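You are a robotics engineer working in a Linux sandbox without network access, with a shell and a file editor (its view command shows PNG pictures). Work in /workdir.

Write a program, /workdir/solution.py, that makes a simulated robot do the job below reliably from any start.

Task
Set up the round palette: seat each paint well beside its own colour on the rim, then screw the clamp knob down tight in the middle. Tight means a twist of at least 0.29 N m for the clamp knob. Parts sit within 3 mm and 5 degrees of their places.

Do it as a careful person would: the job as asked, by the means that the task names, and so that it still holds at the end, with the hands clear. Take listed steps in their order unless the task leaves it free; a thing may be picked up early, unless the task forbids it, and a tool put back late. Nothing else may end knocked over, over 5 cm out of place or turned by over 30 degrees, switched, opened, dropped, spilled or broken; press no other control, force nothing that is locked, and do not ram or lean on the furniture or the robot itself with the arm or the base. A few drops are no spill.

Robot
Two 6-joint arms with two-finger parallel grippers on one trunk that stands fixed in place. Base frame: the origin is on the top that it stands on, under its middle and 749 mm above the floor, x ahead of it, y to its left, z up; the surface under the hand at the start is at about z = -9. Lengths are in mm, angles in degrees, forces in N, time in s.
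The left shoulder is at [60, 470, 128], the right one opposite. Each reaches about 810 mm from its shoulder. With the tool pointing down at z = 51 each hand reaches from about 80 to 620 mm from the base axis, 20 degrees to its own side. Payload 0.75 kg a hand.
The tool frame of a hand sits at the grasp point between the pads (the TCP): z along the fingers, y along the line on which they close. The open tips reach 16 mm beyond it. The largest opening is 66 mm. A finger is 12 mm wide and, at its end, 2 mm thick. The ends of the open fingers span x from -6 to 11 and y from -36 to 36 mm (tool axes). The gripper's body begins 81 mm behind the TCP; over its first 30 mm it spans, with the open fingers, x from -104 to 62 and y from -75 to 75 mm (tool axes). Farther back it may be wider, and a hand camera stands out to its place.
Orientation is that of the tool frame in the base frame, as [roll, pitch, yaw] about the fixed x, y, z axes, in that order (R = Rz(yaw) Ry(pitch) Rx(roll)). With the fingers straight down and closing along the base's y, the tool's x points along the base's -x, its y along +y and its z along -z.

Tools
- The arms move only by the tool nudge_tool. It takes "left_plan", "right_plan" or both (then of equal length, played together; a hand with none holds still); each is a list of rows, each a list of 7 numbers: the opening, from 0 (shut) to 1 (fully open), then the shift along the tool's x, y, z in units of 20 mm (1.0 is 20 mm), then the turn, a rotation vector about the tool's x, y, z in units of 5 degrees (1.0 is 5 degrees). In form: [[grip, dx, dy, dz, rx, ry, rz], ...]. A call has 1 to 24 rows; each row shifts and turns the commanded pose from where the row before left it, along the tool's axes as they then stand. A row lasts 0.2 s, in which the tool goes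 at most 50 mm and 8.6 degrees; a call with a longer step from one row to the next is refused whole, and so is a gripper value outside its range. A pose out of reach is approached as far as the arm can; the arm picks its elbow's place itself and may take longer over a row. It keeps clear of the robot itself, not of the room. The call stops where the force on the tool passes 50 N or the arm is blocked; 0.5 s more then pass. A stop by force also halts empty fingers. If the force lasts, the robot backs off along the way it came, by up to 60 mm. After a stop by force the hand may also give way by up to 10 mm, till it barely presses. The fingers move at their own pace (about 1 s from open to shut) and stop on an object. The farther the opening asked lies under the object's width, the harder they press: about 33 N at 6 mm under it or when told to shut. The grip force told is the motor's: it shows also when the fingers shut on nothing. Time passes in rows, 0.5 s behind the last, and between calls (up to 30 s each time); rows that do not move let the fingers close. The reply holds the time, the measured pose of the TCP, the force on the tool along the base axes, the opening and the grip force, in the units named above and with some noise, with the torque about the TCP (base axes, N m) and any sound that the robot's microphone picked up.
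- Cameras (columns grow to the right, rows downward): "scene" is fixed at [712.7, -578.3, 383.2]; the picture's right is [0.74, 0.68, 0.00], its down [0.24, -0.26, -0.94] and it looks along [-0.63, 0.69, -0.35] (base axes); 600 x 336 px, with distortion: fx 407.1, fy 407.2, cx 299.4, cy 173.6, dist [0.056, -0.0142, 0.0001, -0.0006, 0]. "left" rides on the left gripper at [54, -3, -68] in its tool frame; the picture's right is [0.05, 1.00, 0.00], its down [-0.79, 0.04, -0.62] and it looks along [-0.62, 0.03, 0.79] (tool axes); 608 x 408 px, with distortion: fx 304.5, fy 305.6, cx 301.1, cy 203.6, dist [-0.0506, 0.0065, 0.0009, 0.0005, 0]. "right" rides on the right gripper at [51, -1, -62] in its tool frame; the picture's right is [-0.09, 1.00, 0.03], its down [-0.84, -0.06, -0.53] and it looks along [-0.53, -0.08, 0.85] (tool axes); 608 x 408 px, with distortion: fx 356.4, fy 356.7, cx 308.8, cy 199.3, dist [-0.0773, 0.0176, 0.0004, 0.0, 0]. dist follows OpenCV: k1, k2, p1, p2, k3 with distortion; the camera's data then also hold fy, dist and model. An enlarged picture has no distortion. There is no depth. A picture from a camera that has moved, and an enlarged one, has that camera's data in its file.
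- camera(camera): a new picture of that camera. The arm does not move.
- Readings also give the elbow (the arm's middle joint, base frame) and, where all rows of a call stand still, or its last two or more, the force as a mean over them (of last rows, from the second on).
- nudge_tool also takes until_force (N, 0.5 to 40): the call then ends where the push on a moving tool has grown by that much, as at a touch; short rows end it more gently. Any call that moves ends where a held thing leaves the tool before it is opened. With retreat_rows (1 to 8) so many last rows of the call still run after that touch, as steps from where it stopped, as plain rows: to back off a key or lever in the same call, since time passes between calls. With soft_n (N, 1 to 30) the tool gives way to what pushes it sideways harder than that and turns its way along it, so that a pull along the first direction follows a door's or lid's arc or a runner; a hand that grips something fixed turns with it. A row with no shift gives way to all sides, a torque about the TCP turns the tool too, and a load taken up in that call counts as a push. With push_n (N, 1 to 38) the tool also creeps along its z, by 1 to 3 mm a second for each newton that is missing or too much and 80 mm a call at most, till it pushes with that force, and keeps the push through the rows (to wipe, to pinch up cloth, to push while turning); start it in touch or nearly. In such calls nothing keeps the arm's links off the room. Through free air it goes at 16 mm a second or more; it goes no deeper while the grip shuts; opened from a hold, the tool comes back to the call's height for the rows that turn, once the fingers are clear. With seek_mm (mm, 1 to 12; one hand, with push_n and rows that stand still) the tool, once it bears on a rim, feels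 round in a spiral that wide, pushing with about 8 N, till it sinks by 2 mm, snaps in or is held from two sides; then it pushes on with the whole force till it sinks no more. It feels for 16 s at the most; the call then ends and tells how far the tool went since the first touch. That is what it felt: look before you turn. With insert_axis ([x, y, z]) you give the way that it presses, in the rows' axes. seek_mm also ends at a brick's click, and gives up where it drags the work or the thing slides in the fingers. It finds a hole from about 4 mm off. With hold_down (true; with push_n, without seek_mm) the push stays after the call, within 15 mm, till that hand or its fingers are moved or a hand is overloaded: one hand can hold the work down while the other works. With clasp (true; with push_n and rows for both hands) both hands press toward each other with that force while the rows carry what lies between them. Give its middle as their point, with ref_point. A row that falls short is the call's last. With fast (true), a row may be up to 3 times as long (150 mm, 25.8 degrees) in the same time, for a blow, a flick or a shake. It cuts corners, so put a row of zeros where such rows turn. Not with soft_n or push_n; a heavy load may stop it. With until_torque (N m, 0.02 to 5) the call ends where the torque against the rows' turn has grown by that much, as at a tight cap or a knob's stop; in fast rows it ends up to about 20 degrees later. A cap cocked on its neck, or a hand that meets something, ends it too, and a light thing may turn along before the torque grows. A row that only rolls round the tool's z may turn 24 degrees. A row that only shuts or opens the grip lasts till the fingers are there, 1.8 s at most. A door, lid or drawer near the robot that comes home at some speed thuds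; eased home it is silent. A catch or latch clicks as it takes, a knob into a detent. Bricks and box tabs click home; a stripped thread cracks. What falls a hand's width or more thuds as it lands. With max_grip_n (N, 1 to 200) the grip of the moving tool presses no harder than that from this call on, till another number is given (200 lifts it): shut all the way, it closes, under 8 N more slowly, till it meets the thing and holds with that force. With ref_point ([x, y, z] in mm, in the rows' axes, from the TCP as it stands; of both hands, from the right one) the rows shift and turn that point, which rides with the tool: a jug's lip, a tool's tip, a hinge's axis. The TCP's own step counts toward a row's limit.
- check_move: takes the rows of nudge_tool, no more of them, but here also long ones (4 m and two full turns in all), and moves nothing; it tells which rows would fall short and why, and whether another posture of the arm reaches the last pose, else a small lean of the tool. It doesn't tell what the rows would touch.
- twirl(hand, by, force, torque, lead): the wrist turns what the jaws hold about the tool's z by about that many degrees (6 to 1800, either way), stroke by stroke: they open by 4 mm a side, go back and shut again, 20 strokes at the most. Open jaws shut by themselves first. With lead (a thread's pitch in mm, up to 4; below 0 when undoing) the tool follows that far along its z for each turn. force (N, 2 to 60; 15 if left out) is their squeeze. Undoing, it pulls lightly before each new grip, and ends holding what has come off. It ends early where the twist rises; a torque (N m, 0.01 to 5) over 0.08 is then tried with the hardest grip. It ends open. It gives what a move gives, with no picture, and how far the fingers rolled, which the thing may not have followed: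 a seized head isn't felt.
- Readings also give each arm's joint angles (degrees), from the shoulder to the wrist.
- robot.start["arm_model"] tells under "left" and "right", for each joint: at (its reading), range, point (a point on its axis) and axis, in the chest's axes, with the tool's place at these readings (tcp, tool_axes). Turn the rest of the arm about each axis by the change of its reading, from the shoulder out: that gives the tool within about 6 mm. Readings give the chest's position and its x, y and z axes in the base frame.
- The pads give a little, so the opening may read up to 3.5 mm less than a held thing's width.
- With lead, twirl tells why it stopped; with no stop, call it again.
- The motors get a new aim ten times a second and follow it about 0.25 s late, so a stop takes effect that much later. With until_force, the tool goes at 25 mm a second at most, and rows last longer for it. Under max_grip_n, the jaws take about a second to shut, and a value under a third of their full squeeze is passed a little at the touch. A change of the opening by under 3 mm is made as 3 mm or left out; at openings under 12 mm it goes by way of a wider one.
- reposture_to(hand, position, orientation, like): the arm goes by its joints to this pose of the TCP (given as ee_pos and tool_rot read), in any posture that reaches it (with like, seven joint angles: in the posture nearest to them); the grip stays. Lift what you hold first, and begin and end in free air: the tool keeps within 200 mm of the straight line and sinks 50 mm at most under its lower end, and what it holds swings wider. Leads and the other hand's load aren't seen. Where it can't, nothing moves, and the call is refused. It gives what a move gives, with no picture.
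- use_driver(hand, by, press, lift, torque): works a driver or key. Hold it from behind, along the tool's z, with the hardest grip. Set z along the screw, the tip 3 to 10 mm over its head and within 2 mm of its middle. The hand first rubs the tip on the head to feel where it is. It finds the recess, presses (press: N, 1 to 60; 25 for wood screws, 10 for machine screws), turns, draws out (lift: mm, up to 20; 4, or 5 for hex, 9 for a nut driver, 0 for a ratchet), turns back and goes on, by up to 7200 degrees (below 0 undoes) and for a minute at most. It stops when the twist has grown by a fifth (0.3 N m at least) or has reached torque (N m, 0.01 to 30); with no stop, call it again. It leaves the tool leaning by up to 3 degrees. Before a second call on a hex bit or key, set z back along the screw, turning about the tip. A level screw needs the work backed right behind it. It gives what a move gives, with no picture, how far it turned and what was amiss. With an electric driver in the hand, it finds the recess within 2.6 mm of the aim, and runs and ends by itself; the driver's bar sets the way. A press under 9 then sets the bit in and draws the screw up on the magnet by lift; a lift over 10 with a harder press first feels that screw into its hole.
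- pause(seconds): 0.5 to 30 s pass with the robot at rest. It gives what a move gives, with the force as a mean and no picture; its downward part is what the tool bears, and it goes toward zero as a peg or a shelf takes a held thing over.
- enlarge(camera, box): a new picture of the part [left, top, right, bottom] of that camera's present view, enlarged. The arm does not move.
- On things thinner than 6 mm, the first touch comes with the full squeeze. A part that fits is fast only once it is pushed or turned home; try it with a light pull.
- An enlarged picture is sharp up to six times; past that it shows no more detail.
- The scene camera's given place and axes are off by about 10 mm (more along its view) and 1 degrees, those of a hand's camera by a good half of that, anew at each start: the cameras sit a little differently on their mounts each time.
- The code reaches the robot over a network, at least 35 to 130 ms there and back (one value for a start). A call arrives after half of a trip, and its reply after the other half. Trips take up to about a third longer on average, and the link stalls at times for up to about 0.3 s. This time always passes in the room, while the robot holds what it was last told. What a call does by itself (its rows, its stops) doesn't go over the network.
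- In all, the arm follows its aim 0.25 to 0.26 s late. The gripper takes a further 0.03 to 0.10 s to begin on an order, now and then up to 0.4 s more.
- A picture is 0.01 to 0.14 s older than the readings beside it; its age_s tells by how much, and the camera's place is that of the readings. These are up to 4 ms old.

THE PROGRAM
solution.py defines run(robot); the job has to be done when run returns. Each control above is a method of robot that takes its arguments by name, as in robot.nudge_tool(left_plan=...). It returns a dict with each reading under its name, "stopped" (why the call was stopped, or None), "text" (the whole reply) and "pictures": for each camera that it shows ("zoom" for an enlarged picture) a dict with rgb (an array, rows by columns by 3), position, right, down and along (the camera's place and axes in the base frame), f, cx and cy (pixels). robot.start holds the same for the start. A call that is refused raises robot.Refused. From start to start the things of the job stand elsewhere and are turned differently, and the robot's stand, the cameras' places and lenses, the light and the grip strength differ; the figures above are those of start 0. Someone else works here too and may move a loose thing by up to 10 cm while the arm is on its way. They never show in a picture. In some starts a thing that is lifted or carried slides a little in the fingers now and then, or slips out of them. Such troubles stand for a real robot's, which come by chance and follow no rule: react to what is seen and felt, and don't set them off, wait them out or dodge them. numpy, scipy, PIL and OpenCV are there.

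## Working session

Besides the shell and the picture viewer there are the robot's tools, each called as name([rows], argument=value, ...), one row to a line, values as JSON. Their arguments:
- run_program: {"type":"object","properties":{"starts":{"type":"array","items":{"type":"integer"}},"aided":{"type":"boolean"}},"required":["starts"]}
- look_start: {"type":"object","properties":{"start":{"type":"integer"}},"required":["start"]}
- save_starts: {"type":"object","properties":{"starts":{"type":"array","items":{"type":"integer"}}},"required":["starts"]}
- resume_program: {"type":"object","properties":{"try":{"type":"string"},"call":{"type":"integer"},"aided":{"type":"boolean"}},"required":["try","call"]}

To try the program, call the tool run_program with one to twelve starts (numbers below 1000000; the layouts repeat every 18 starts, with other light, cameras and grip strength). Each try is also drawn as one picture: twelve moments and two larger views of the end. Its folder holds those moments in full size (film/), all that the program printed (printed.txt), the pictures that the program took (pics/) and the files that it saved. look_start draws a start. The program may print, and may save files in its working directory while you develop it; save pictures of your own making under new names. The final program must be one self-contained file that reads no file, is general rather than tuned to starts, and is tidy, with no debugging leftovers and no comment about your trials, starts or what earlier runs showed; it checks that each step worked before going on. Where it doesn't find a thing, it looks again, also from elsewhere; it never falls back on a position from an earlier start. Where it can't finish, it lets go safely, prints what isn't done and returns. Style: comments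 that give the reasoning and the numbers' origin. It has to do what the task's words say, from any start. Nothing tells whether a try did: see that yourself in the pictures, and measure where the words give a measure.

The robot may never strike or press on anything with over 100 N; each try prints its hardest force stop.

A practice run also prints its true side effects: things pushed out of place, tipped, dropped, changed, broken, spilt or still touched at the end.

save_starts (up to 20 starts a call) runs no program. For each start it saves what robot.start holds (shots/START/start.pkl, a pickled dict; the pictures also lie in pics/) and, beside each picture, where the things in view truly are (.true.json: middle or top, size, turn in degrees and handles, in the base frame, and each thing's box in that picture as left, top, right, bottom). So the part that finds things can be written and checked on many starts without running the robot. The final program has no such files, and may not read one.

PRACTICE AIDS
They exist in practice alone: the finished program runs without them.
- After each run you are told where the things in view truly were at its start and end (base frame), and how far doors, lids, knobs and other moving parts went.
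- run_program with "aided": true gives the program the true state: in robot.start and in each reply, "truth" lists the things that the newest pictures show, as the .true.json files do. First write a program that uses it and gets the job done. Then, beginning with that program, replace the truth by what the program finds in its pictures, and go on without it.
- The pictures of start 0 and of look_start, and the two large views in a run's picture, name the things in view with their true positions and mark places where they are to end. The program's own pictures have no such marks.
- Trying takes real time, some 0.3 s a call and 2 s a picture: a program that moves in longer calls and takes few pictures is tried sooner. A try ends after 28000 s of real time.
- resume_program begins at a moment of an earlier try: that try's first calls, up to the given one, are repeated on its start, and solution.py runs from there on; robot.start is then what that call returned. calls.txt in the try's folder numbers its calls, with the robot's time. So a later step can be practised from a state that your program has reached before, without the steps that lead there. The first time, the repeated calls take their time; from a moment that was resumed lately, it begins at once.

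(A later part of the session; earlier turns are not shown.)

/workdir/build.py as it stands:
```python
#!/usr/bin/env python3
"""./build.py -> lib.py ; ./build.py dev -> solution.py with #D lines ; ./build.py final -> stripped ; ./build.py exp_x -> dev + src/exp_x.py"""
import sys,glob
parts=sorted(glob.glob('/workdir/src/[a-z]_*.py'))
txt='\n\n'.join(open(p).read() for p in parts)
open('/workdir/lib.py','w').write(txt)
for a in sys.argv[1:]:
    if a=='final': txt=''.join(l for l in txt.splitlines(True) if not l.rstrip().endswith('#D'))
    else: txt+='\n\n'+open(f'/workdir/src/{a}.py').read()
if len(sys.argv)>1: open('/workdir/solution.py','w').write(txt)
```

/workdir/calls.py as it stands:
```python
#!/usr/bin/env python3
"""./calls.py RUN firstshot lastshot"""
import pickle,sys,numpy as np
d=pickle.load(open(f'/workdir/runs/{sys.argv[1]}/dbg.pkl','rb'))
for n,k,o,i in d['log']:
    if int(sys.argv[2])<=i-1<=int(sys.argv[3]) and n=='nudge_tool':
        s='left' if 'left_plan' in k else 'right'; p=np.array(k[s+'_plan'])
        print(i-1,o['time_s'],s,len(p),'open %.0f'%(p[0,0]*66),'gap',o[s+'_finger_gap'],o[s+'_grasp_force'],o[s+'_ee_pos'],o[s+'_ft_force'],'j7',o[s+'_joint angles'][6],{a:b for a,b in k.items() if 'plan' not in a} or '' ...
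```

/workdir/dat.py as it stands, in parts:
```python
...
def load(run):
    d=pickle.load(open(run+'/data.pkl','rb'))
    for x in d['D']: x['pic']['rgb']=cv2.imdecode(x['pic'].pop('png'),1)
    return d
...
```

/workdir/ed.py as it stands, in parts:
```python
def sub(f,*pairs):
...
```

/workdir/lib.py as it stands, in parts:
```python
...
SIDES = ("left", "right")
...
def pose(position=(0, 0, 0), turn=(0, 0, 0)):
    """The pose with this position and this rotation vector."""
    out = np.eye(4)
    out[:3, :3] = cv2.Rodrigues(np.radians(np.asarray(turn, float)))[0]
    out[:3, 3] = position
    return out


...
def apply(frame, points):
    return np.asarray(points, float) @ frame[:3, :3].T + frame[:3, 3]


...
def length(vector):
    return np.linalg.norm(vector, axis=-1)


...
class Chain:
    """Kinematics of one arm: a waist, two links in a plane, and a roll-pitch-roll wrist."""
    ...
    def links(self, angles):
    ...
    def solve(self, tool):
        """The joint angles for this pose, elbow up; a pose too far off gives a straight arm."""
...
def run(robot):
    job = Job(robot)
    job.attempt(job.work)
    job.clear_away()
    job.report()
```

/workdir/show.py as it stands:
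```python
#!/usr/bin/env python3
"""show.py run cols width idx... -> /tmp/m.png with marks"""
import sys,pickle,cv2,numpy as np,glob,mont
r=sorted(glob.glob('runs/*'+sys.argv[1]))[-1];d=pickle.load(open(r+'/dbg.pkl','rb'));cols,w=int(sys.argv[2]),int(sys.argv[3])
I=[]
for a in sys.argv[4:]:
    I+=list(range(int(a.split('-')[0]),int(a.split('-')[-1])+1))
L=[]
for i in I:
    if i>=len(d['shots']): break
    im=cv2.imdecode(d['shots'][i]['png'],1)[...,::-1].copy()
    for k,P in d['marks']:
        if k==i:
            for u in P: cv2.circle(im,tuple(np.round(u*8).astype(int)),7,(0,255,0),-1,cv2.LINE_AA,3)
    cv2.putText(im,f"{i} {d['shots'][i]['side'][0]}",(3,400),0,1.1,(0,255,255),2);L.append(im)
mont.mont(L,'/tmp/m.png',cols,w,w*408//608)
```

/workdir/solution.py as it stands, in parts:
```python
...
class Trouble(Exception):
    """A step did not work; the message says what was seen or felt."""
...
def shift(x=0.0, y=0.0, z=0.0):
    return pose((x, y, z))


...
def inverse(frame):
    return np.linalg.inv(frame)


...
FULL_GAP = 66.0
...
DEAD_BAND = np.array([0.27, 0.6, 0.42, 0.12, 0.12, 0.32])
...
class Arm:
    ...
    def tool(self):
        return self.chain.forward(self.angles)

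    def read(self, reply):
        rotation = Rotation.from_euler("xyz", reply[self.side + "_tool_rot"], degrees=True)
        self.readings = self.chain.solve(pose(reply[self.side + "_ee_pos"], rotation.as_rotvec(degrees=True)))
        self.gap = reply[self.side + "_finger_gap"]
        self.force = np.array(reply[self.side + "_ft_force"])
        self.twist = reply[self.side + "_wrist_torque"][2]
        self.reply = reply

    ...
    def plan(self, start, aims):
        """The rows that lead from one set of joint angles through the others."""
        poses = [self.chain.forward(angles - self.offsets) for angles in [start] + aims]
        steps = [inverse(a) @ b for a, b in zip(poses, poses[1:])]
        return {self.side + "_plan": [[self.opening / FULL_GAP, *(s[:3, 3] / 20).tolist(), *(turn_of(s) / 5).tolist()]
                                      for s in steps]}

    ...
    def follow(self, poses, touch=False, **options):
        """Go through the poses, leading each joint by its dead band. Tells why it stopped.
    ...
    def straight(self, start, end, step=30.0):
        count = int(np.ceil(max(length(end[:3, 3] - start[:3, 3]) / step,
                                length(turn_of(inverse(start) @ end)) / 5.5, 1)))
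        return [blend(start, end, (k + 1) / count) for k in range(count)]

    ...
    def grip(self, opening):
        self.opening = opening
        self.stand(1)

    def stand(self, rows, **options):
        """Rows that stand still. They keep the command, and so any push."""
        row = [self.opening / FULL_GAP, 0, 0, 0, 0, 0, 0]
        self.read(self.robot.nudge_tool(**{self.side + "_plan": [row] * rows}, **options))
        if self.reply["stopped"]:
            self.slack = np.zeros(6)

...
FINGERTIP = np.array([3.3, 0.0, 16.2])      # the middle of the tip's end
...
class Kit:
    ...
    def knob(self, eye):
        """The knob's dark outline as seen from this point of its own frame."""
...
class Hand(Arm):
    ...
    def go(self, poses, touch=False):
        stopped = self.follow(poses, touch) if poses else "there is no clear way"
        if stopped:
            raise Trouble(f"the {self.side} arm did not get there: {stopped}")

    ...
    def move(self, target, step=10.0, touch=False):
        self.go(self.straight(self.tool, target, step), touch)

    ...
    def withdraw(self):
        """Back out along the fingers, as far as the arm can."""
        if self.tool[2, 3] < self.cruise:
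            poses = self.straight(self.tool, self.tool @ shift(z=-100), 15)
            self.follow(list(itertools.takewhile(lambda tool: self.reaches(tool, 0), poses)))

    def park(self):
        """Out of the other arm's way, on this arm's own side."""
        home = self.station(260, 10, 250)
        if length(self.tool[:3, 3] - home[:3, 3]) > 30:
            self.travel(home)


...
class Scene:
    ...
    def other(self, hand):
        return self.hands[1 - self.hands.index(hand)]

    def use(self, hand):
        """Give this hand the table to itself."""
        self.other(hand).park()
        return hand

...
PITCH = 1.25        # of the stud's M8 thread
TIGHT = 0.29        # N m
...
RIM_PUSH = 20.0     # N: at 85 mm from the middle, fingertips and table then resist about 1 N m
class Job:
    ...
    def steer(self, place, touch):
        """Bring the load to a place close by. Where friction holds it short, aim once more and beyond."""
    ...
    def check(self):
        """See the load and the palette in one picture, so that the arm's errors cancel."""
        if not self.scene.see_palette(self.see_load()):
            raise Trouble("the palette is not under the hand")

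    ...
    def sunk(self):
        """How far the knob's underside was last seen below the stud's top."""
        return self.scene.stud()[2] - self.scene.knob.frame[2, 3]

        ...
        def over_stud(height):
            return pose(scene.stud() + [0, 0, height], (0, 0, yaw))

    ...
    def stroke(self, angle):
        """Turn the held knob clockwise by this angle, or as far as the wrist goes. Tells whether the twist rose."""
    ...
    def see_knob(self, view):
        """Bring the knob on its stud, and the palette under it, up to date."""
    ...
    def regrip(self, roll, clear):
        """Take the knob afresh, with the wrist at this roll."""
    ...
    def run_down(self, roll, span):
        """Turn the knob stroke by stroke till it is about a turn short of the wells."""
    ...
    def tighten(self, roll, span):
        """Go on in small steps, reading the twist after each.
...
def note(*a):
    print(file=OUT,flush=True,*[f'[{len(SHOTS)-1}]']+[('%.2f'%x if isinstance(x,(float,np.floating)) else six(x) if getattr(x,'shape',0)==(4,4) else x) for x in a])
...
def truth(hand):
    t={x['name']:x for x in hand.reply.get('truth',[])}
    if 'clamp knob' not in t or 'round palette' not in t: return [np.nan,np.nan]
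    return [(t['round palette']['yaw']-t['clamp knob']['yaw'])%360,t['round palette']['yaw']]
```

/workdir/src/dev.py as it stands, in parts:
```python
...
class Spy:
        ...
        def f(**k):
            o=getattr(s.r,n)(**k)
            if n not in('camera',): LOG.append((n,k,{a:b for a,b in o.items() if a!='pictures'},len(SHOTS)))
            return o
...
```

```bash
cd /workdir && python3 -c "
import pickle,numpy as np
for r in ('045_start6','045_start5'):
  D=pickle.load(open('runs/%s/dbg.pkl'%r,'rb'))
  print(r)
  last=None
  for n,k,o,s in D['log']:
    if n=='nudge_tool' and 'until_torque' in k:
        side='left' if 'left_plan' in k else 'right'; ot='left' if side=='right' else 'right'
        print(s,side,len(k[side+'_plan']),'j7',o[side+'_joint angles'][6],'other F',o[ot+'_ft_force'],o[ot+'_ee_pos'],(o['stopped'] or '')[:110])
" | awk 'NR<12 || NR>30' | cut -c1-220
```

```text
045_start6
93 right 22 j7 148.3 other F [3.8, -0.8, 1.8] [314.1, 430.1, 248.2] 
97 right 16 j7 -65.9 other F [-0.9, 1.1, 2.0] [268.4, 74.7, 30.0] stopped in row 15 (right hand): the torque grew by the amount asked; the commanded pose is now the measured on
98 right 16 j7 -61.1 other F [-0.8, 2.4, 2.0] [268.5, 74.8, 30.0] stopped in row 16 (right hand): the torque grew by the amount asked; the commanded pose is now the measured on
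99 right 16 j7 -53.6 other F [-0.9, 2.3, 1.5] [268.8, 75.2, 30.3] stopped in row 16 (right hand): the torque grew by the amount asked; the commanded pose is now the measured on
100 right 16 j7 -133.6 other F [-1.3, 2.2, 1.6] [268.8, 75.4, 30.3] stopped in row 6 (right hand): the torque grew by the amount asked; the commanded pose is now the measured one
101 right 16 j7 -133.2 other F [-0.9, 0.1, 0.9] [269.1, 75.4, 30.3] stopped in row 6 (right hand): the torque grew by the amount asked; the commanded pose is now the measured one
102 right 16 j7 -52.4 other F [0.3, 0.9, 1.5] [270.0, 75.8, 30.2] 
103 right 16 j7 -79.8 other F [-1.3, 1.6, 1.1] [270.0, 75.8, 30.2] stopped in row 14 (right hand): the torque grew by the amount asked; the commanded pose is now the measured on
104 right 16 j7 -53.6 other F [-1.3, 1.0, -0.1] [270.7, 76.6, 30.2] 
105 right 16 j7 -100.0 other F [-2.6, 2.0, 0.7] [270.7, 76.7, 30.2] stopped in row 10 (right hand): the torque grew by the amount asked; the commanded pose is now the measured on
125 right 17 j7 -114.9 other F [-2.6, 3.1, 2.1] [272.6, 78.2, 30.1] stopped in row 10 (right hand): the torque grew by the amount asked; the commanded pose is now the measured on
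126 right 16 j7 -52.0 other F [-0.9, 1.1, 0.7] [272.5, 78.1, 30.1] 
127 right 16 j7 -152.7 other F [-1.0, 2.7, 1.7] [272.5, 78.1, 30.1] stopped in row 4 (right hand): the torque grew by the amount asked; the commanded pose is now the measured one
045_start5
91 right 22 j7 153.9 other F [5.6, -1.1, 2.8] [311.1, 425.7, 247.7] 
95 right 15 j7 153.9 other F [-2.8, 6.1, 20.7] [296.9, 71.8, 29.9] 
96 right 15 j7 120.9 other F [-1.7, 0.7, 0.0] [296.9, 71.3, 30.1] stopped in row 11 (right hand): the torque grew by the amount asked; the commanded pose is now the measured on
97 right 15 j7 61.6 other F [-1.6, 1.2, 0.3] [296.5, 71.1, 30.2] stopped in row 4 (right hand): the torque grew by the amount asked; the commanded pose is now the measured one
98 right 15 j7 154.0 other F [-0.4, -0.3, -0.9] [295.4, 70.7, 30.0] 
99 right 15 j7 61.2 other F [0.5, -0.5, -0.3] [295.2, 70.5, 30.2] stopped in row 4 (right hand): the torque grew by the amount asked; the commanded pose is now the measured one
100 right 15 j7 62.7 other F [-1.1, -0.2, 1.3] [294.9, 70.2, 30.1] stopped in row 4 (right hand): the torque grew by the amount asked; the commanded pose is now the measured one
101 right 15 j7 153.9 other F [0.2, -1.8, 0.0] [295.0, 70.1, 30.3] 
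102 right 15 j7 75.4 other F [-0.2, -0.2, 0.6] [295.0, 70.1, 30.2] stopped in row 5 (right hand): the torque grew by the amount asked; the commanded pose is now the measured one
103 right 15 j7 154.0 other F [0.2, 0.4, 0.5] [294.8, 69.9, 30.3] stopped in row 15 (right hand): the torque grew by the amount asked; the commanded pose is now the measured on
104 right 15 j7 61.2 other F [0.7, -0.1, 0.6] [294.7, 69.8, 30.2] stopped in row 4 (right hand): the torque grew by the amount asked; the commanded pose is now the measured one
105 right 15 j7 153.3 other F [0.1, -1.2, -0.1] [293.9, 69.5, 30.4] 
106 right 15 j7 154.0 other F [-1.2, -0.9, 1.0] [293.8, 69.3, 30.4] 
107 right 15 j7 153.4 other F [0.2, -0.8, 0.9] [293.3, 68.8, 30.2] 
108 right 15 j7 153.8 other F [-0.6, -1.4, 0.5] [292.8, 68.5, 30.2] 
109 right 16 j7 153.6 other F [-0.5, -0.4, 1.6] [293.1, 68.8, 30.1] 
110 right 15 j7 153.4 other F [0.2, -0.1, -0.8] [293.1, 68.8, 30.1] 
111 right 15 j7 154.3 other F [0.1, -0.6, -0.9] [293.1, 68.8, 30.1] 
112 right 15 j7 154.6 other F [-0.4, 1.2, -0.5] [293.1, 69.3, 29.8] stopped in row 15 (right hand): the torque grew by the amount asked; the commanded pose is now the measured on
113 right 15 j7 153.7 other F [0.0, 1.3, -0.9] [293.1, 69.3, 29.7] 
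114 right 15 j7 154.0 other F [-1.7, 1.0, -0.5] [293.1, 69.3, 29.7] 
115 right 15 j7 68.2 other F [0.4, -0.1, 0.5] [293.1, 69.3, 29.8] stopped in row 4 (right hand): the torque grew by the amount asked; the commanded pose is now the measured one
116 right 15 j7 63.3 other F [-0.3, 0.5, -1.4] [293.1, 69.3, 29.7] stopped in row 4 (right hand): the torque grew by the amount asked; the commanded pose is now the measured one
117 right 15 j7 153.8 other F [-0.4, 0.5, -0.6] [293.1, 69.3, 29.7] 
118 right 15 j7 153.4 other F [0.0, 0.5, -0.3] [293.1, 69.3, 29.7] stopped in row 15 (right hand): the torque grew by the amount asked; the commanded pose is now the measured on
119 right 15 j7 153.4 other F [0.5, -0.8, -0.1] [293.1, 69.3, 29.7] stopped in row 15 (right hand): the torque grew by the amount asked; the commanded pose is now the measured on
```

```bash
cd /workdir && ./build.py && cat > stiff.py <<'E'
import pickle,numpy as np
from lib import *
np.set_printoptions(suppress=True,precision=2,linewidth=200)
X=[];Y=[]
for r in ('045_start3','045_start5','045_start6','045_start8'):
    D=pickle.load(open('runs/%s/dbg.pkl'%r,'rb'))
    ch={s:Chain(D['start']['arm_model'][s],np.array(D['start']['chest position'])) for s in SIDES}
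    def P(o,s): return pose(o[s+'_ee_pos'],Rotation.from_euler('xyz',o[s+'_tool_rot'],degrees=True).as_rotvec(degrees=True))
    def tau(o,s):
        c=ch[s];q=c.solve(P(o,s));L=c.links(q);p=P(o,s)[:3,3]
        return np.array([(f[:3,:3]@a)@(np.cross((p-apply(f,pt))/1000,o[s+'_ft_force'])+o[s+'_wrist_torque']) for f,a,pt in zip(L,c.axes,c.points)])
    prev=None;run=[]
    def flush():
        if len(run)>5:
            s=run[0][0];o0=run[0][1];cmd=P(o0,s)
            for _,_,row,o in run: cmd=cmd@pose(np.array(row[1:4])*20,np.array(row[4:])*5)
            dq=ch[s].solve(cmd)-ch[s].solve(P(o,s)); dt=tau(o,s)-tau(o0,s)
            X.append(dq);Y.append(dt)
            if len(X)%5==0: print(r,s,len(run),dq,dt,np.array(o[s+'_ft_force'])-o0[s+'_ft_force'])
        run.clear()
    for n,k,o,i in D['log']:
        if n!='nudge_tool': continue
        s='left' if 'left_plan' in k else 'right';p=np.array(k[s+'_plan'])
        if len(p)==1 and abs(length(p[0,1:4])-0.1)<0.004 and length(p[0,4:])<0.02: run.append((s,prev,p[0],o))
        else: flush()
        prev=o
X=np.array(X);Y=np.array(Y)
k=-(X*Y).sum(0)/(X*X).sum(0);print(len(X),'Nm/deg',k,'Nm/rad',np.degrees(k),'res',(Y+k*X).std(0),Y.std(0))
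E
python3 stiff.py; sed -n 1,60p src/d_shapes.py
```

```text
045_start3 left 9 [ 0.01  1.83  0.66  0.01 -1.77  0.01] [  0.38 -10.11  -4.84   0.05   1.33  -0.05] [-1.9  3.4 23.8]
045_start5 right 11 [-0.03  2.03  1.06  0.21 -1.76  0.01] [  0.   -10.55  -5.1   -0.11   1.45   0.08] [-1.4 -2.8 24.8]
045_start5 right 11 [-0.02  1.84  1.22  0.09 -2.64  0.05] [ -0.14 -11.82  -5.94   0.13   1.53   0.07] [-0.3 -1.2 26.8]
045_start6 right 14 [ 0.07  2.27  1.54  0.12 -1.69 -0.06] [ -0.42 -11.92  -6.73  -0.3    0.2    0.04] [ 0.8  0.1 24.1]
045_start6 left 10 [-0.03  1.99  0.66 -0.07 -1.88 -0.03] [ 0.03 -8.62 -1.55  0.19  3.12  0.06] [-4.4 11.4 21.4]
045_start8 left 11 [ 0.26  1.86  0.71 -0.6  -1.14 -0.4 ] [ 0.17 -7.63 -1.72  0.72  2.19 -0.05] [-4.6  9.4 18.8]
045_start8 right 9 [ 0.01  1.47  1.18  0.11 -2.05  0.1 ] [ 0.72 -9.32 -3.68  0.02  1.75 -0.06] [-3.5 -5.  22.1]
37 Nm/deg [ 0.9   4.92  4.19  0.98  0.97 -0.04] Nm/rad [ 51.75 281.82 239.89  56.1   55.84  -2.1 ] res [0.36 1.61 1.2  0.14 0.85 0.08] [0.37 1.35 1.61 0.29 0.81 0.08]
# ------------------------------------------------------------------------------------------
# Shapes. The numbers are proportions measured in close pictures, for a palette 190 mm across;
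# the kit's real size is measured anew and multiplies them all.
# ------------------------------------------------------------------------------------------

# A finger's outline from the hand camera, in the tool's frame with the jaws shut: down its near
# outer ridge, along the end of its tip, and up its far inner ridge.
FINGER = np.array([[13.4, 13.9, -11.8], [8.5, 0, 16.2], [-1.9, -0.1, 16.2], [-13.5, 3.1, -15.8]])
FINGERTIP = np.array([3.3, 0.0, 16.2])      # the middle of the tip's end


def finger_edges(gap):
    edges = []
    for side in (-1, 1):
        ridge, near, far, back = (FINGER + [0, gap / 2, 0]) * [1, side, 1]
        edges += [Edges.line(ridge, near, 24, BRIGHT, across=[-1, 0, 0])[:-1],
                  Edges.line(near, far, 10, BRIGHT, across=[0, side, 0])[1:],
                  Edges.line(far, back, 24, BRIGHT, across=[0, side, 0])]
    return sum(edges[1:], edges[0])


def finger_bodies(gap):
    """Convex pieces that together cover the fingers as the hand camera sees them."""
    blade = np.r_[FINGER, [[15.5, 21, -26], [-22, 5, -40], [-22, 5, -55], [15, 25, -55]]]
    root = np.array([[14.5, 15, -22], [14.5, 29, -22], [19, 30, -35], [19, 30, -55], [-10, 15, -55]])
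    return [(body + [0, gap / 2, 0]) * [1, side, 1] for side in (-1, 1) for body in (blade, root)]


class Kit:
    """The shapes of the palette, a well and the knob, at a given size.

    The palette's frame is at its middle, level with the rim, with a pocket along x. A well's is in
    the middle of its top, x towards the curved wall. The knob's is in the middle of its underside.
    """

    def __init__(self, size=1.0):
        s = self.size = size
        self.radius, self.rim_height, self.pocket_depth = 95 * s, 24.7 * s, 8.7 * s
        self.stud_top = 23.4 * s
        self.well_height, self.wall, self.paint_depth = 22.2 * s, 3.2 * s, 9 * s
        self.seat_radius = 43.6 * s
        self.flange_radius, self.flange_height = 25.3 * s, 7 * s
        self.head_radius, self.knob_height = 14.6 * s, 22.4 * s

        # The printed ring is bright against the grey dish, and vivid against its white margin.
        angles = np.arange(2.0, 360, 4)
        painted = angles[np.abs((angles + 30) % 60 - 30) < 23]
        self.ring = (Edges.circle(70.7 * s, 0, angles, BRIGHT, -1) + Edges.circle(93.25 * s, 0, angles[::2], BRIGHT)
                     + Edges.circle(71.65 * s, 0, painted, VIVID, -1) + Edges.circle(92.6 * s, 0, painted, VIVID))
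        ribs = [Edges.line(polar(22 * s, a, -1.2 * s), polar(66 * s, a, -1.2 * s), 10, BRIGHT, 2 * s)
                for a in range(30, 360, 60)]
        gaps = [Edges.line(polar(73 * s, a + k * 4.7), polar(91 * s, a + k * 4.7), 3, VIVID, across=polar(k, a - 90))
                for a in range(30, 360, 60) for k in (-1, 1)]
        self.palette = sum(ribs + gaps, self.ring + Edges.circle(11.6 * s, 9 * s, angles[::5], BRIGHT))

        # The middle line of a well's wall, whose top is whiter than anything beside it.
        half = np.array([[-23.27, -7.73, 0], [15.93, -30.23, 0], [21.54, -15.5, 0]])
        self.corners = np.r_[half, [[23.27, 0, 0]], half[::-1] * [1, -1, 1]] * s
        strips = []
        for a, b in zip(self.corners, np.roll(self.corners, -1, 0)):
```

```bash
cd /workdir && cat > pal.py <<'E'
#!/usr/bin/env python3
"""./pal.py RUN : calls in which the palette truly moved (aided runs)"""
import pickle,sys,numpy as np
for r in sys.argv[1:]:
  d=pickle.load(open(f'/workdir/runs/{r}/dbg.pkl','rb'));last=None
  print(r)
  for n,k,o,i in d['log']:
    t={x['name']:x for x in o.get('truth',[])}
    if n!='nudge_tool' or 'round palette' not in t: continue
    p=t['round palette'];v=np.r_[p['middle'][:2],p['yaw']]
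    if last is None: last=v
    if np.abs(v-last).max()>1.5:
        s='left' if 'left_plan' in k else 'right'; P=np.array(k[s+'_plan'])
        print(' ',i-1,s,len(P),'gap',o[s+'_finger_gap'],'dz %.1f roll %.0f'%(P[:,3].sum()*20,P[:,6].sum()*5),o[s+'_ft_force'],{a:b for a,b in k.items() if 'plan' not in a} or '',(v-last).round(1));last=v
E
chmod +x pal.py; ./pal.py 045_start6 045_start8 045_start3 | cut -c1-170; sed -n 205,226p runs/045_start6/notes.txt | cut -c1-180
```

```text
045_start6
[87]   held [-0.2  0.1 -0.1  0.0 -0.0  0.0] 0.98 0.75 26.80 [-0.3 -0.1 -5.0]
[88]   held [ 0.2  0.2 -0.4  0.0 -0.0  0.0] 0.93 0.75 26.80 [-0.3 -2.3  2.3]
[88]   palette [-0.2  0.1 -0.3 -0.2 -0.1 -0.1] 0.89 0.73
[89]   held [ 0.3  0.1 -0.3  0.0 -0.0 -0.0] 0.82 0.75 26.80 [ 5.8 11.9 -1.7]
[89]   palette [ 0.1  0.0  0.2 -0.1 -0.1  0.0] 0.90 0.74
[89]   OFF 0 [ 2.5 -1.2 -2.2 -0.2 -0.2 -0.4] [ 5.8 11.9 -1.7]
[90]   held [-0.1 -0.0  0.0  0.0 -0.0 -0.0] 0.80 0.75 26.80 [ 3.7  5.6 -1.0]
[90]   palette [-0.2 -0.3  0.0 -0.3 -0.0 -0.0] 0.90 0.74
[90]   OFF 0 [-1.0 -0.2 -0.3 -0.1  0.2  0.1] [ 3.7  5.6 -1.0]
[91]   held [ 0.2  0.0 -0.1  0.0  0.0 -0.0] 0.80 0.76 26.80 [1.0 0.0 2.7]
[91]   palette [-0.1  0.5 -0.1 -0.2 -0.1  0.0] 0.92 0.74
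[91]   OFF 0 [ 0.4  0.8  2.2  0.2 -0.3  0.1] [1.0 0.0 2.7]
[92]   held [-0.2 -0.1  0.5  0.0 -0.0  0.0] 0.93 0.75 26.70 [-0.1  0.8  8.9]
[92]   palette [-0.2  1.0 -0.2 -0.2 -0.3  0.3] 0.91 0.72
[92]   K [-0.3 -1.4 -0.5] 0.14 [-0.1  0.8  8.9]
[92]   stroke 146.36 26.70 0.06 [ -3.8 -12.3 -12.9] [ 4.6 -1.5  3.3] [87.0, -92.0] None
[93]   held [ 0.2 -0.0 -0.2  0.0 -0.0 -0.0] 0.95 0.75 26.70 [ -3.8 -12.3 -12.9]
[93]   palette [-0.9  0.2  1.5  0.3 -0.5 -3.5] 0.13 0.70
[93]   palette anew [-2.3  5.5  1.7  0.2  0.3 -7.3] 0.18 0.71
[93] TROUBLE the palette is not under the hand
[93]   away [87.0, -92.0] [358.0, -73.0]
[94]   palette [ 0.3 -1.3  0.8 -0.3 -0.2 -1.2] 0.10 0.84Traceback (most recent call last):
  File "/workdir/./pal.py", line 10, in <module>
    p=t['round palette'];v=np.r_[p['middle'][:2],p['yaw']]
                                 ~^^^^^^^^^^
KeyError: 'middle'
```

```bash
cd /workdir && python3 -c "
import pickle
d=pickle.load(open('runs/045_start6/dbg.pkl','rb'))
print(d['start']['truth'][:8])
"; ./calls.py 045_start6 91 93 | cut -c1-200; ./show.py 045_start6 3 1500 92 93 94
```

```text
[{'name': 'round palette', 'centre': [241.0, 9.0, 18.0], 'size': [182.0, 182.0, 46.0], 'yaw': -74.0, 'tilt': 0, 'foot_top_z': [-5.0, 41.0]}, {'name': 'scarlet paint well', 'centre': [353.0, -172.0, 11.0], 'size': [62.0, 48.0, 21.0], 'yaw': -100.0, 'tilt': 0, 'foot_top_z': [1.0, 22.0]}, {'name': 'gamboge paint well', 'centre': [207.0, -183.0, 11.0], 'size': [62.0, 48.0, 21.0], 'yaw': 147.0, 'tilt': 0, 'foot_top_z': [1.0, 22.0]}, {'name': 'lemon yellow paint well', 'centre': [307.0, 232.0, 11.0], 'size': [62.0, 48.0, 21.0], 'yaw': -142.0, 'tilt': 0, 'foot_top_z': [1.0, 22.0]}, {'name': 'phthalo blue paint well', 'centre': [155.0, 197.0, 11.0], 'size': [62.0, 48.0, 21.0], 'yaw': -58.0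, 'tilt': 0, 'foot_top_z': [1.0, 22.0]}, {'name': 'ultramarine paint well', 'centre': [224.0, 301.0, 11.0], 'size': [62.0, 48.0, 21.0], 'yaw': 95.0, 'tilt': 0, 'foot_top_z': [1.0, 22.0]}, {'name': 'permanent rose paint well', 'centre': [329.0, -263.0, 11.0], 'size': [62.0, 48.0, 21.0], 'yaw': 124.0, 'tilt': 0, 'foot_top_z': [1.0, 22.0]}, {'name': 'clamp knob', 'centre': [251.0, -361.0, 6.0], 'size': [50.0, 50.0, 22.0], 'yaw': -71.0, 'tilt': 0, 'foot_top_z': [-5.0, 17.0]}]
91 355.9 right 4 open 0 gap 26.7 33.1 [238.1, 10.8, 65.2] [-0.1, 0.8, 8.9] j7 -3.5  
92 371.1 right 2 open 0 gap 26.7 32.9 [245.6, 4.6, 65.1] [3.4, 10.4, 7.5] j7 -4.7 {'push_n': 6, 'seek_mm': 4} 
92 372.9 right 6 open 0 gap 26.7 32.7 [245.1, 3.4, 65.1] [1.8, 4.7, 2.0] j7 -4.5 {'push_n': 1} 
92 377.9 right 22 open 0 gap 26.7 32.8 [222.3, 4.2, 65.0] [-3.8, -12.3, -12.9] j7 148.3 {'until_torque': 0.12} 
93 379.8 right 1 open 43 gap 42.6 0.0 [222.9, 6.9, 68.6] [0.5, -0.2, -4.0] j7 148.3  
93 381.9 right 8 open 43 gap 42.6 0.2 [215.9, 6.1, 169.9] [-3.1, -11.1, -3.4] j7 148.2  
93 387.0 right 22 open 43 gap 42.6 0.1 [317.7, -420.2, 251.7] [5.3, 1.9, 2.7] j7 0.8  
93 391.7 left 20 open 66 gap 65.7 0.2 [234.4, 36.3, 112.8] [-1.7, 8.6, -0.7] j7 -1.0  
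```

View /tmp/m.png

```text
read_image /tmp/m.png failed: ret.returncode=1, ret.stderr=b'convert: the picture is 4500x1006 pixels; each side may be at most 4096\n'
```

```bash
cd /workdir && sed -i "s/p\['middle'\]/p['centre']/" pal.py && grep -n "other(" src/[a-i]_*.py src/exp_resume.py | cut -c1-170; cat ed.py; cat src/exp_resume.py resume.py
```

```text
src/h_scene.py:31:    def other(self, hand):
src/h_scene.py:36:        self.other(hand).park()
src/i_job.py:288:        held_at = self.hold_palette(scene.use(scene.other(self.hand)))
src/i_job.py:295:        scene.other(self.hand).withdraw()
src/i_job.py:345:        note("  stroke", hand.angles[5], hand.gap, hand.twist, hand.force, self.scene.other(hand).force, truth(hand), stopped)  #D
src/i_job.py:480:        hand, other = self.hand, self.scene.other(self.hand)
def sub(f,*pairs):
    p='/workdir/src/'+f+'.py';s=open(p).read()
    for a,b in zip(pairs[::2],pairs[1::2]):
        if isinstance(a,tuple):
            i=s.index(a[0]);j=s.index(a[1],i+1) if a[1] else len(s);s=s[:i]+b+s[j:]
        else:
            assert s.count(a)==1,(f,a,s.count(a));s=s.replace(a,b)
    open(p,'w').write(s)
def true(reply, name):
    return next((t for t in reply.get('truth', []) if t['name'] == name), None)
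def rebuild(robot):
    now = robot.pause(seconds=0.5)
    st = min(STATES, key=lambda s: abs(s['t'] + 0.7 - now['time_s']))
    pics = {h: robot.camera(camera=h)['pictures'][h] for h in SIDES}
    scene_reply = robot.camera(camera='scene')
    robot.start = dict(now, pictures=pics, **st['start'])
    job = Job(robot); sc = job.scene
    for h in job.hands:
        h.offsets, h.mount, h.given_mount = (np.array(st[h.side][k]) for k in ('offsets', 'mount', 'given'))
        h.opening = h.gap if h.gap > 33 else 0.0
    kit = sc.kit = Kit(st['size'])
    now = robot.pause(seconds=0.5)
    p, k = true(now, 'round palette'), true(now, 'clamp knob')
    sc.table = p['foot_top_z'][0]
    sc.palette = pose(p['centre'][:2] + [sc.table + kit.rim_height], (0, 0, p['yaw'] + 60))
    sc.pockets = np.array([0, 5, 4, 3, 2, 1])
    for paint, pocket in enumerate(sc.pockets):
        w = Well(kit, sc.seat(pocket), np.exp(1j * np.radians(HUES[paint]))); w.pocket = pocket; sc.wells.append(w)
    sc.name_wells()
    sc.knob = Knob(kit, pose(k['centre'][:2] + [k['foot_top_z'][0]]))
    for h in job.hands: h.cruise = sc.stud()[2] + 46
    job.hand = min(job.hands, key=lambda h: length(h.tool[:3, 3] - sc.knob.frame[:3, 3]))
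    return job
#!/usr/bin/env python3
"""./resume.py exp_x RUN:SHOT ... -> solution.py that rebuilds the job (all wells seated) ; prints the call numbers of those shots"""
import sys,re,subprocess
from dat import *
S=[]
for a in sys.argv[2:]:
    r,i=a.split(':');i=int(i);d=dbg(r)
    cams=[l.split()[0] for l in open(f'runs/{r}/calls.txt') if 'camera' in l]
    t=[float(l.split()[1]) for l in open(f'runs/{r}/calls.txt') if 'camera' in l][i]
    print(r,'call',cams[i])
    st=dict(t=t,size=float(re.findall(r'calibrated \d+ \[.*?\] ([\d.]+)',d['txt'])[-1])/190,start={k:d['start'][k] for k in('arm_model','chest position')})
    for h in SIDES:
        s=[s for s in d['shots'] if s['side']==h][-1]
        c=Chain(d['start']['arm_model'][h],np.array(d['start']['chest position']))
        st[h]=dict(offsets=(c.solve(s['tool'])-s['readings']).tolist(),mount=s['mount'].tolist(),given=(inverse(c.forward(s['readings']))@camera_pose(s['pic'])).tolist())
    S.append(st)
subprocess.run(['./build.py','dev','exp_resume',sys.argv[1]])
open('solution.py','a').write('\nSTATES='+repr(S)+'\n')
```

```bash
cd /workdir && cat > /tmp/e.py <<'E'
import sys; sys.path.insert(0,'/workdir')
from ed import sub
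sub('b_arm',
'''# Boxes in the tool's frame''','''# N m that each joint gives per degree of lead (from the force readings while the tool presses).
STIFFNESS = np.array([0.9, 4.9, 4.2, 1.0, 1.0, 1.0])
# Boxes in the tool's frame''',
'''    def spare(self, tool):''','''    def levers(self, angles, point):
        """Each joint's torque, in N m, that pushes down with 1 N at this point."""
        return np.array([np.cross(point - apply(link, pivot), link[:3, :3] @ axis)[2] / 1000
                         for link, pivot, axis in zip(self.links(angles), self.points, self.axes)])

    def spare(self, tool):''',
'''        self.opening = FULL_GAP
        self.read(robot.start)''','''        self.opening = FULL_GAP
        self.other = None               # the other arm
        self.read(robot.start)''',
'''    def allows(self, poses):''','''    def play(self, **arguments):
        """Play rows and tell why they stopped. A stop ends the push of both arms."""
        reply = self.robot.nudge_tool(**arguments)
        for arm in (self, self.other):
            command = arm.angles + arm.slack
            arm.read(reply)
            arm.slack = np.zeros(6) if reply["stopped"] else command - arm.angles
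        return reply["stopped"]

    def allows(self, poses):''',
('    def follow(self, poses, touch=False, **options):','    def straight('),'''    def follow(self, poses, touch=False):
        """Go through the poses, leading each joint by its dead band. Tells why it stopped.

        Rows count from the measured pose, which makes up for the arm's sag. Where the move may end
        in a touch, what it falls short is a push instead, and the next move takes that back.
        """
        if np.any(np.abs(self.slack) > 2 * DEAD_BAND + 0.3):
            poses = [self.tool] + poses
        for first in range(0, len(poses), 24):
            before, slack, last, aims = self.angles, self.slack.clip(-DEAD_BAND, DEAD_BAND), self.angles, []
            for target in poses[first:first + 24]:
                angles = self.chain.solve(target)
                moves = np.abs(angles - last) > 0.04        # less is noise of the readings
                slack = np.where(moves, np.sign(angles - last) * DEAD_BAND, slack)
                last = np.where(moves, angles, last)
                aims.append(last + slack)
            slack0 = self.slack  #D
            stopped = self.play(**self.plan(before + self.slack, aims))
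            MOVES.append((self.side, before, slack0, slack, last, self.angles, len(aims), self.force, self.opening))  #D
            if stopped:
                return stopped
            self.slack = aims[-1] - self.angles
            if not touch:       # a joint that has just moved sits at the end of its dead band
                moved = np.abs(self.angles - before) > 0.12
                self.slack = np.where(moved, slack, self.slack.clip(-DEAD_BAND, DEAD_BAND))
        return None

''',
('    def stand(self, rows, **options):',None),'''    def stand(self, rows, **options):
        """Rows that stand still. They keep the command, and so any push."""
        self.play(**{self.side + "_plan": [[self.opening / FULL_GAP, 0, 0, 0, 0, 0, 0]] * rows}, **options)

    def seek(self):
        """Feel round for a hole under a light push, then ease off. The command goes along with the tool."""
        self.stand(2, push_n=6, seek_mm=4)
        self.stand(6, push_n=1)
        self.slack = np.zeros(6)

    def urge(self, lead):
        """Move the joints' commands on, whether they follow or not. The next free move takes that back."""
        start = self.angles + self.slack
        stopped = self.play(**self.plan(start, [start + lead]))
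        if stopped:
            raise Trouble(f"the {self.side} arm was {stopped}")
        self.slack = self.slack + lead

    def press(self, force):
        """Press the fingertips down, 3 N more at a time, till the force reads this much.

        Merely aiming lower would also push sideways, since the arm is not equally stiff all round.
        """
        lead = 3 * self.chain.levers(self.angles, apply(self.tool, FINGERTIP)) / STIFFNESS
        for _ in range(int(force / 3) + 6):     # friction and the way to the first touch take up some steps
            self.urge(lead)
            if self.force[2] > force:
                return
        raise Trouble(f"the {self.side} hand feels nothing under it")

    def relax(self):
        """Take back any push or twist, without moving."""
        self.follow([self.tool])
''')
sub('h_scene',('    def other(self, hand):','    def use('),'', 'self.other(hand).park()','hand.other.park()')
sub('i_job',
'''        self.hands = [Hand(robot, side) for side in SIDES]
''','''        self.hands = left, right = [Hand(robot, side) for side in SIDES]
        left.other, right.other = right, left
''',
'''        self.load = None
        hand.grip(max(''','''        self.load = None
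        hand.relax()
        hand.grip(max(''',
'scene.use(scene.other(self.hand))','scene.use(self.hand.other)',
'scene.other(self.hand).withdraw()','self.hand.other.withdraw()',
'hand, other = self.hand, self.scene.other(self.hand)','hand, other = self.hand, self.hand.other',
'''        for _ in range(4):
            self.steer(lambda: over_stud(8)''','''        for again in range(5):
            self.steer(lambda: over_stud(8)''',
('            if self.sunk() < 0.7:','            self.stroke(150)'),'''            # Feeling for the hole drags the palette if the knob is already in, so that comes second.
            if again and self.sunk() < 0.7:     # the pictures' error: it may be resting on the stud's top
                hand.seek()
                self.check()
''',
('    def stroke(self, angle):','    def see_knob('),'''    def stroke(self, angle):
        """Turn the held knob clockwise by this angle, or as far as the wrist goes. Gives the angle turned."""
        hand, axis = self.hand, pose(self.scene.knob.frame[:3, 3])
        helix = (axis @ pose((0, 0, -part * PITCH / 360), (0, 0, -part)) @ inverse(axis) @ hand.tool
                 for part in np.arange(7.5, angle + 1, 7.5))
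        poses = [hand.tool, *itertools.takewhile(hand.reaches, helix)]
        # Aiming 3 mm low till the last row gives a light push, which keeps the knob on its thread.
        hand.go([shift(z=-3) @ tool for tool in poses] + poses[-1:], touch=True)
        note("  stroke", hand.angles[5], hand.gap, hand.twist, hand.force, hand.other.force, truth(hand))  #D
        self.idle_twists.append(hand.twist)
        return 7.5 * (len(poses) - 1)

''',
'''        hand.grip(knob.release)
        if length''','''        if hand.other.force[2] < RIM_PUSH / 2:
            raise Trouble(f"the {hand.other.side} hand no longer presses on the rim")
        hand.grip(knob.release)
        if length''',
('    def run_down(self, roll, span):','    def tighten('),'''    def run_down(self, roll, span):
        """Turn the knob stroke by stroke till it is about half a turn short of the wells."""
        kit, turned, start = self.scene.kit, 0, self.sunk()
        home = kit.stud_top - (kit.well_height - kit.pocket_depth)
        while turned < 12 * 360:        # twice the thread's length
            self.regrip(roll, 3)
            to_go = home - self.sunk()      # the pictures give this to about 0.5 mm
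            if turned > 900 and self.sunk() < min(start + 1, 4):
                self.on_stud = False
                raise Trouble("the knob turns without going down")
            if to_go < 0.8:
                return
            turned += self.stroke(min(span, (to_go - 0.5) / PITCH * 360))
            if to_go < 2.5 and self.hand.twist > TIGHT:     # it has met them sooner
                return
        raise Trouble("the knob has not come down on the wells")

''',
'max(np.mean(self.idle_twists or 0), 0.12)        #','max(np.median(self.idle_twists or 0), 0.12)      #',
'hand.urge(roll=step)','hand.urge([0, 0, 0, 0, 0, step])',
'''            hand.move(hand.tool)        # takes back the push and the twist
''','''            hand.relax()
''')
E
python3 /tmp/e.py && ./build.py dev && python3 -m pyflakes solution.py 2>/dev/null | head; python3 -c "import ast;ast.parse(open('/workdir/solution.py').read())"
```

```text
(no output)
```

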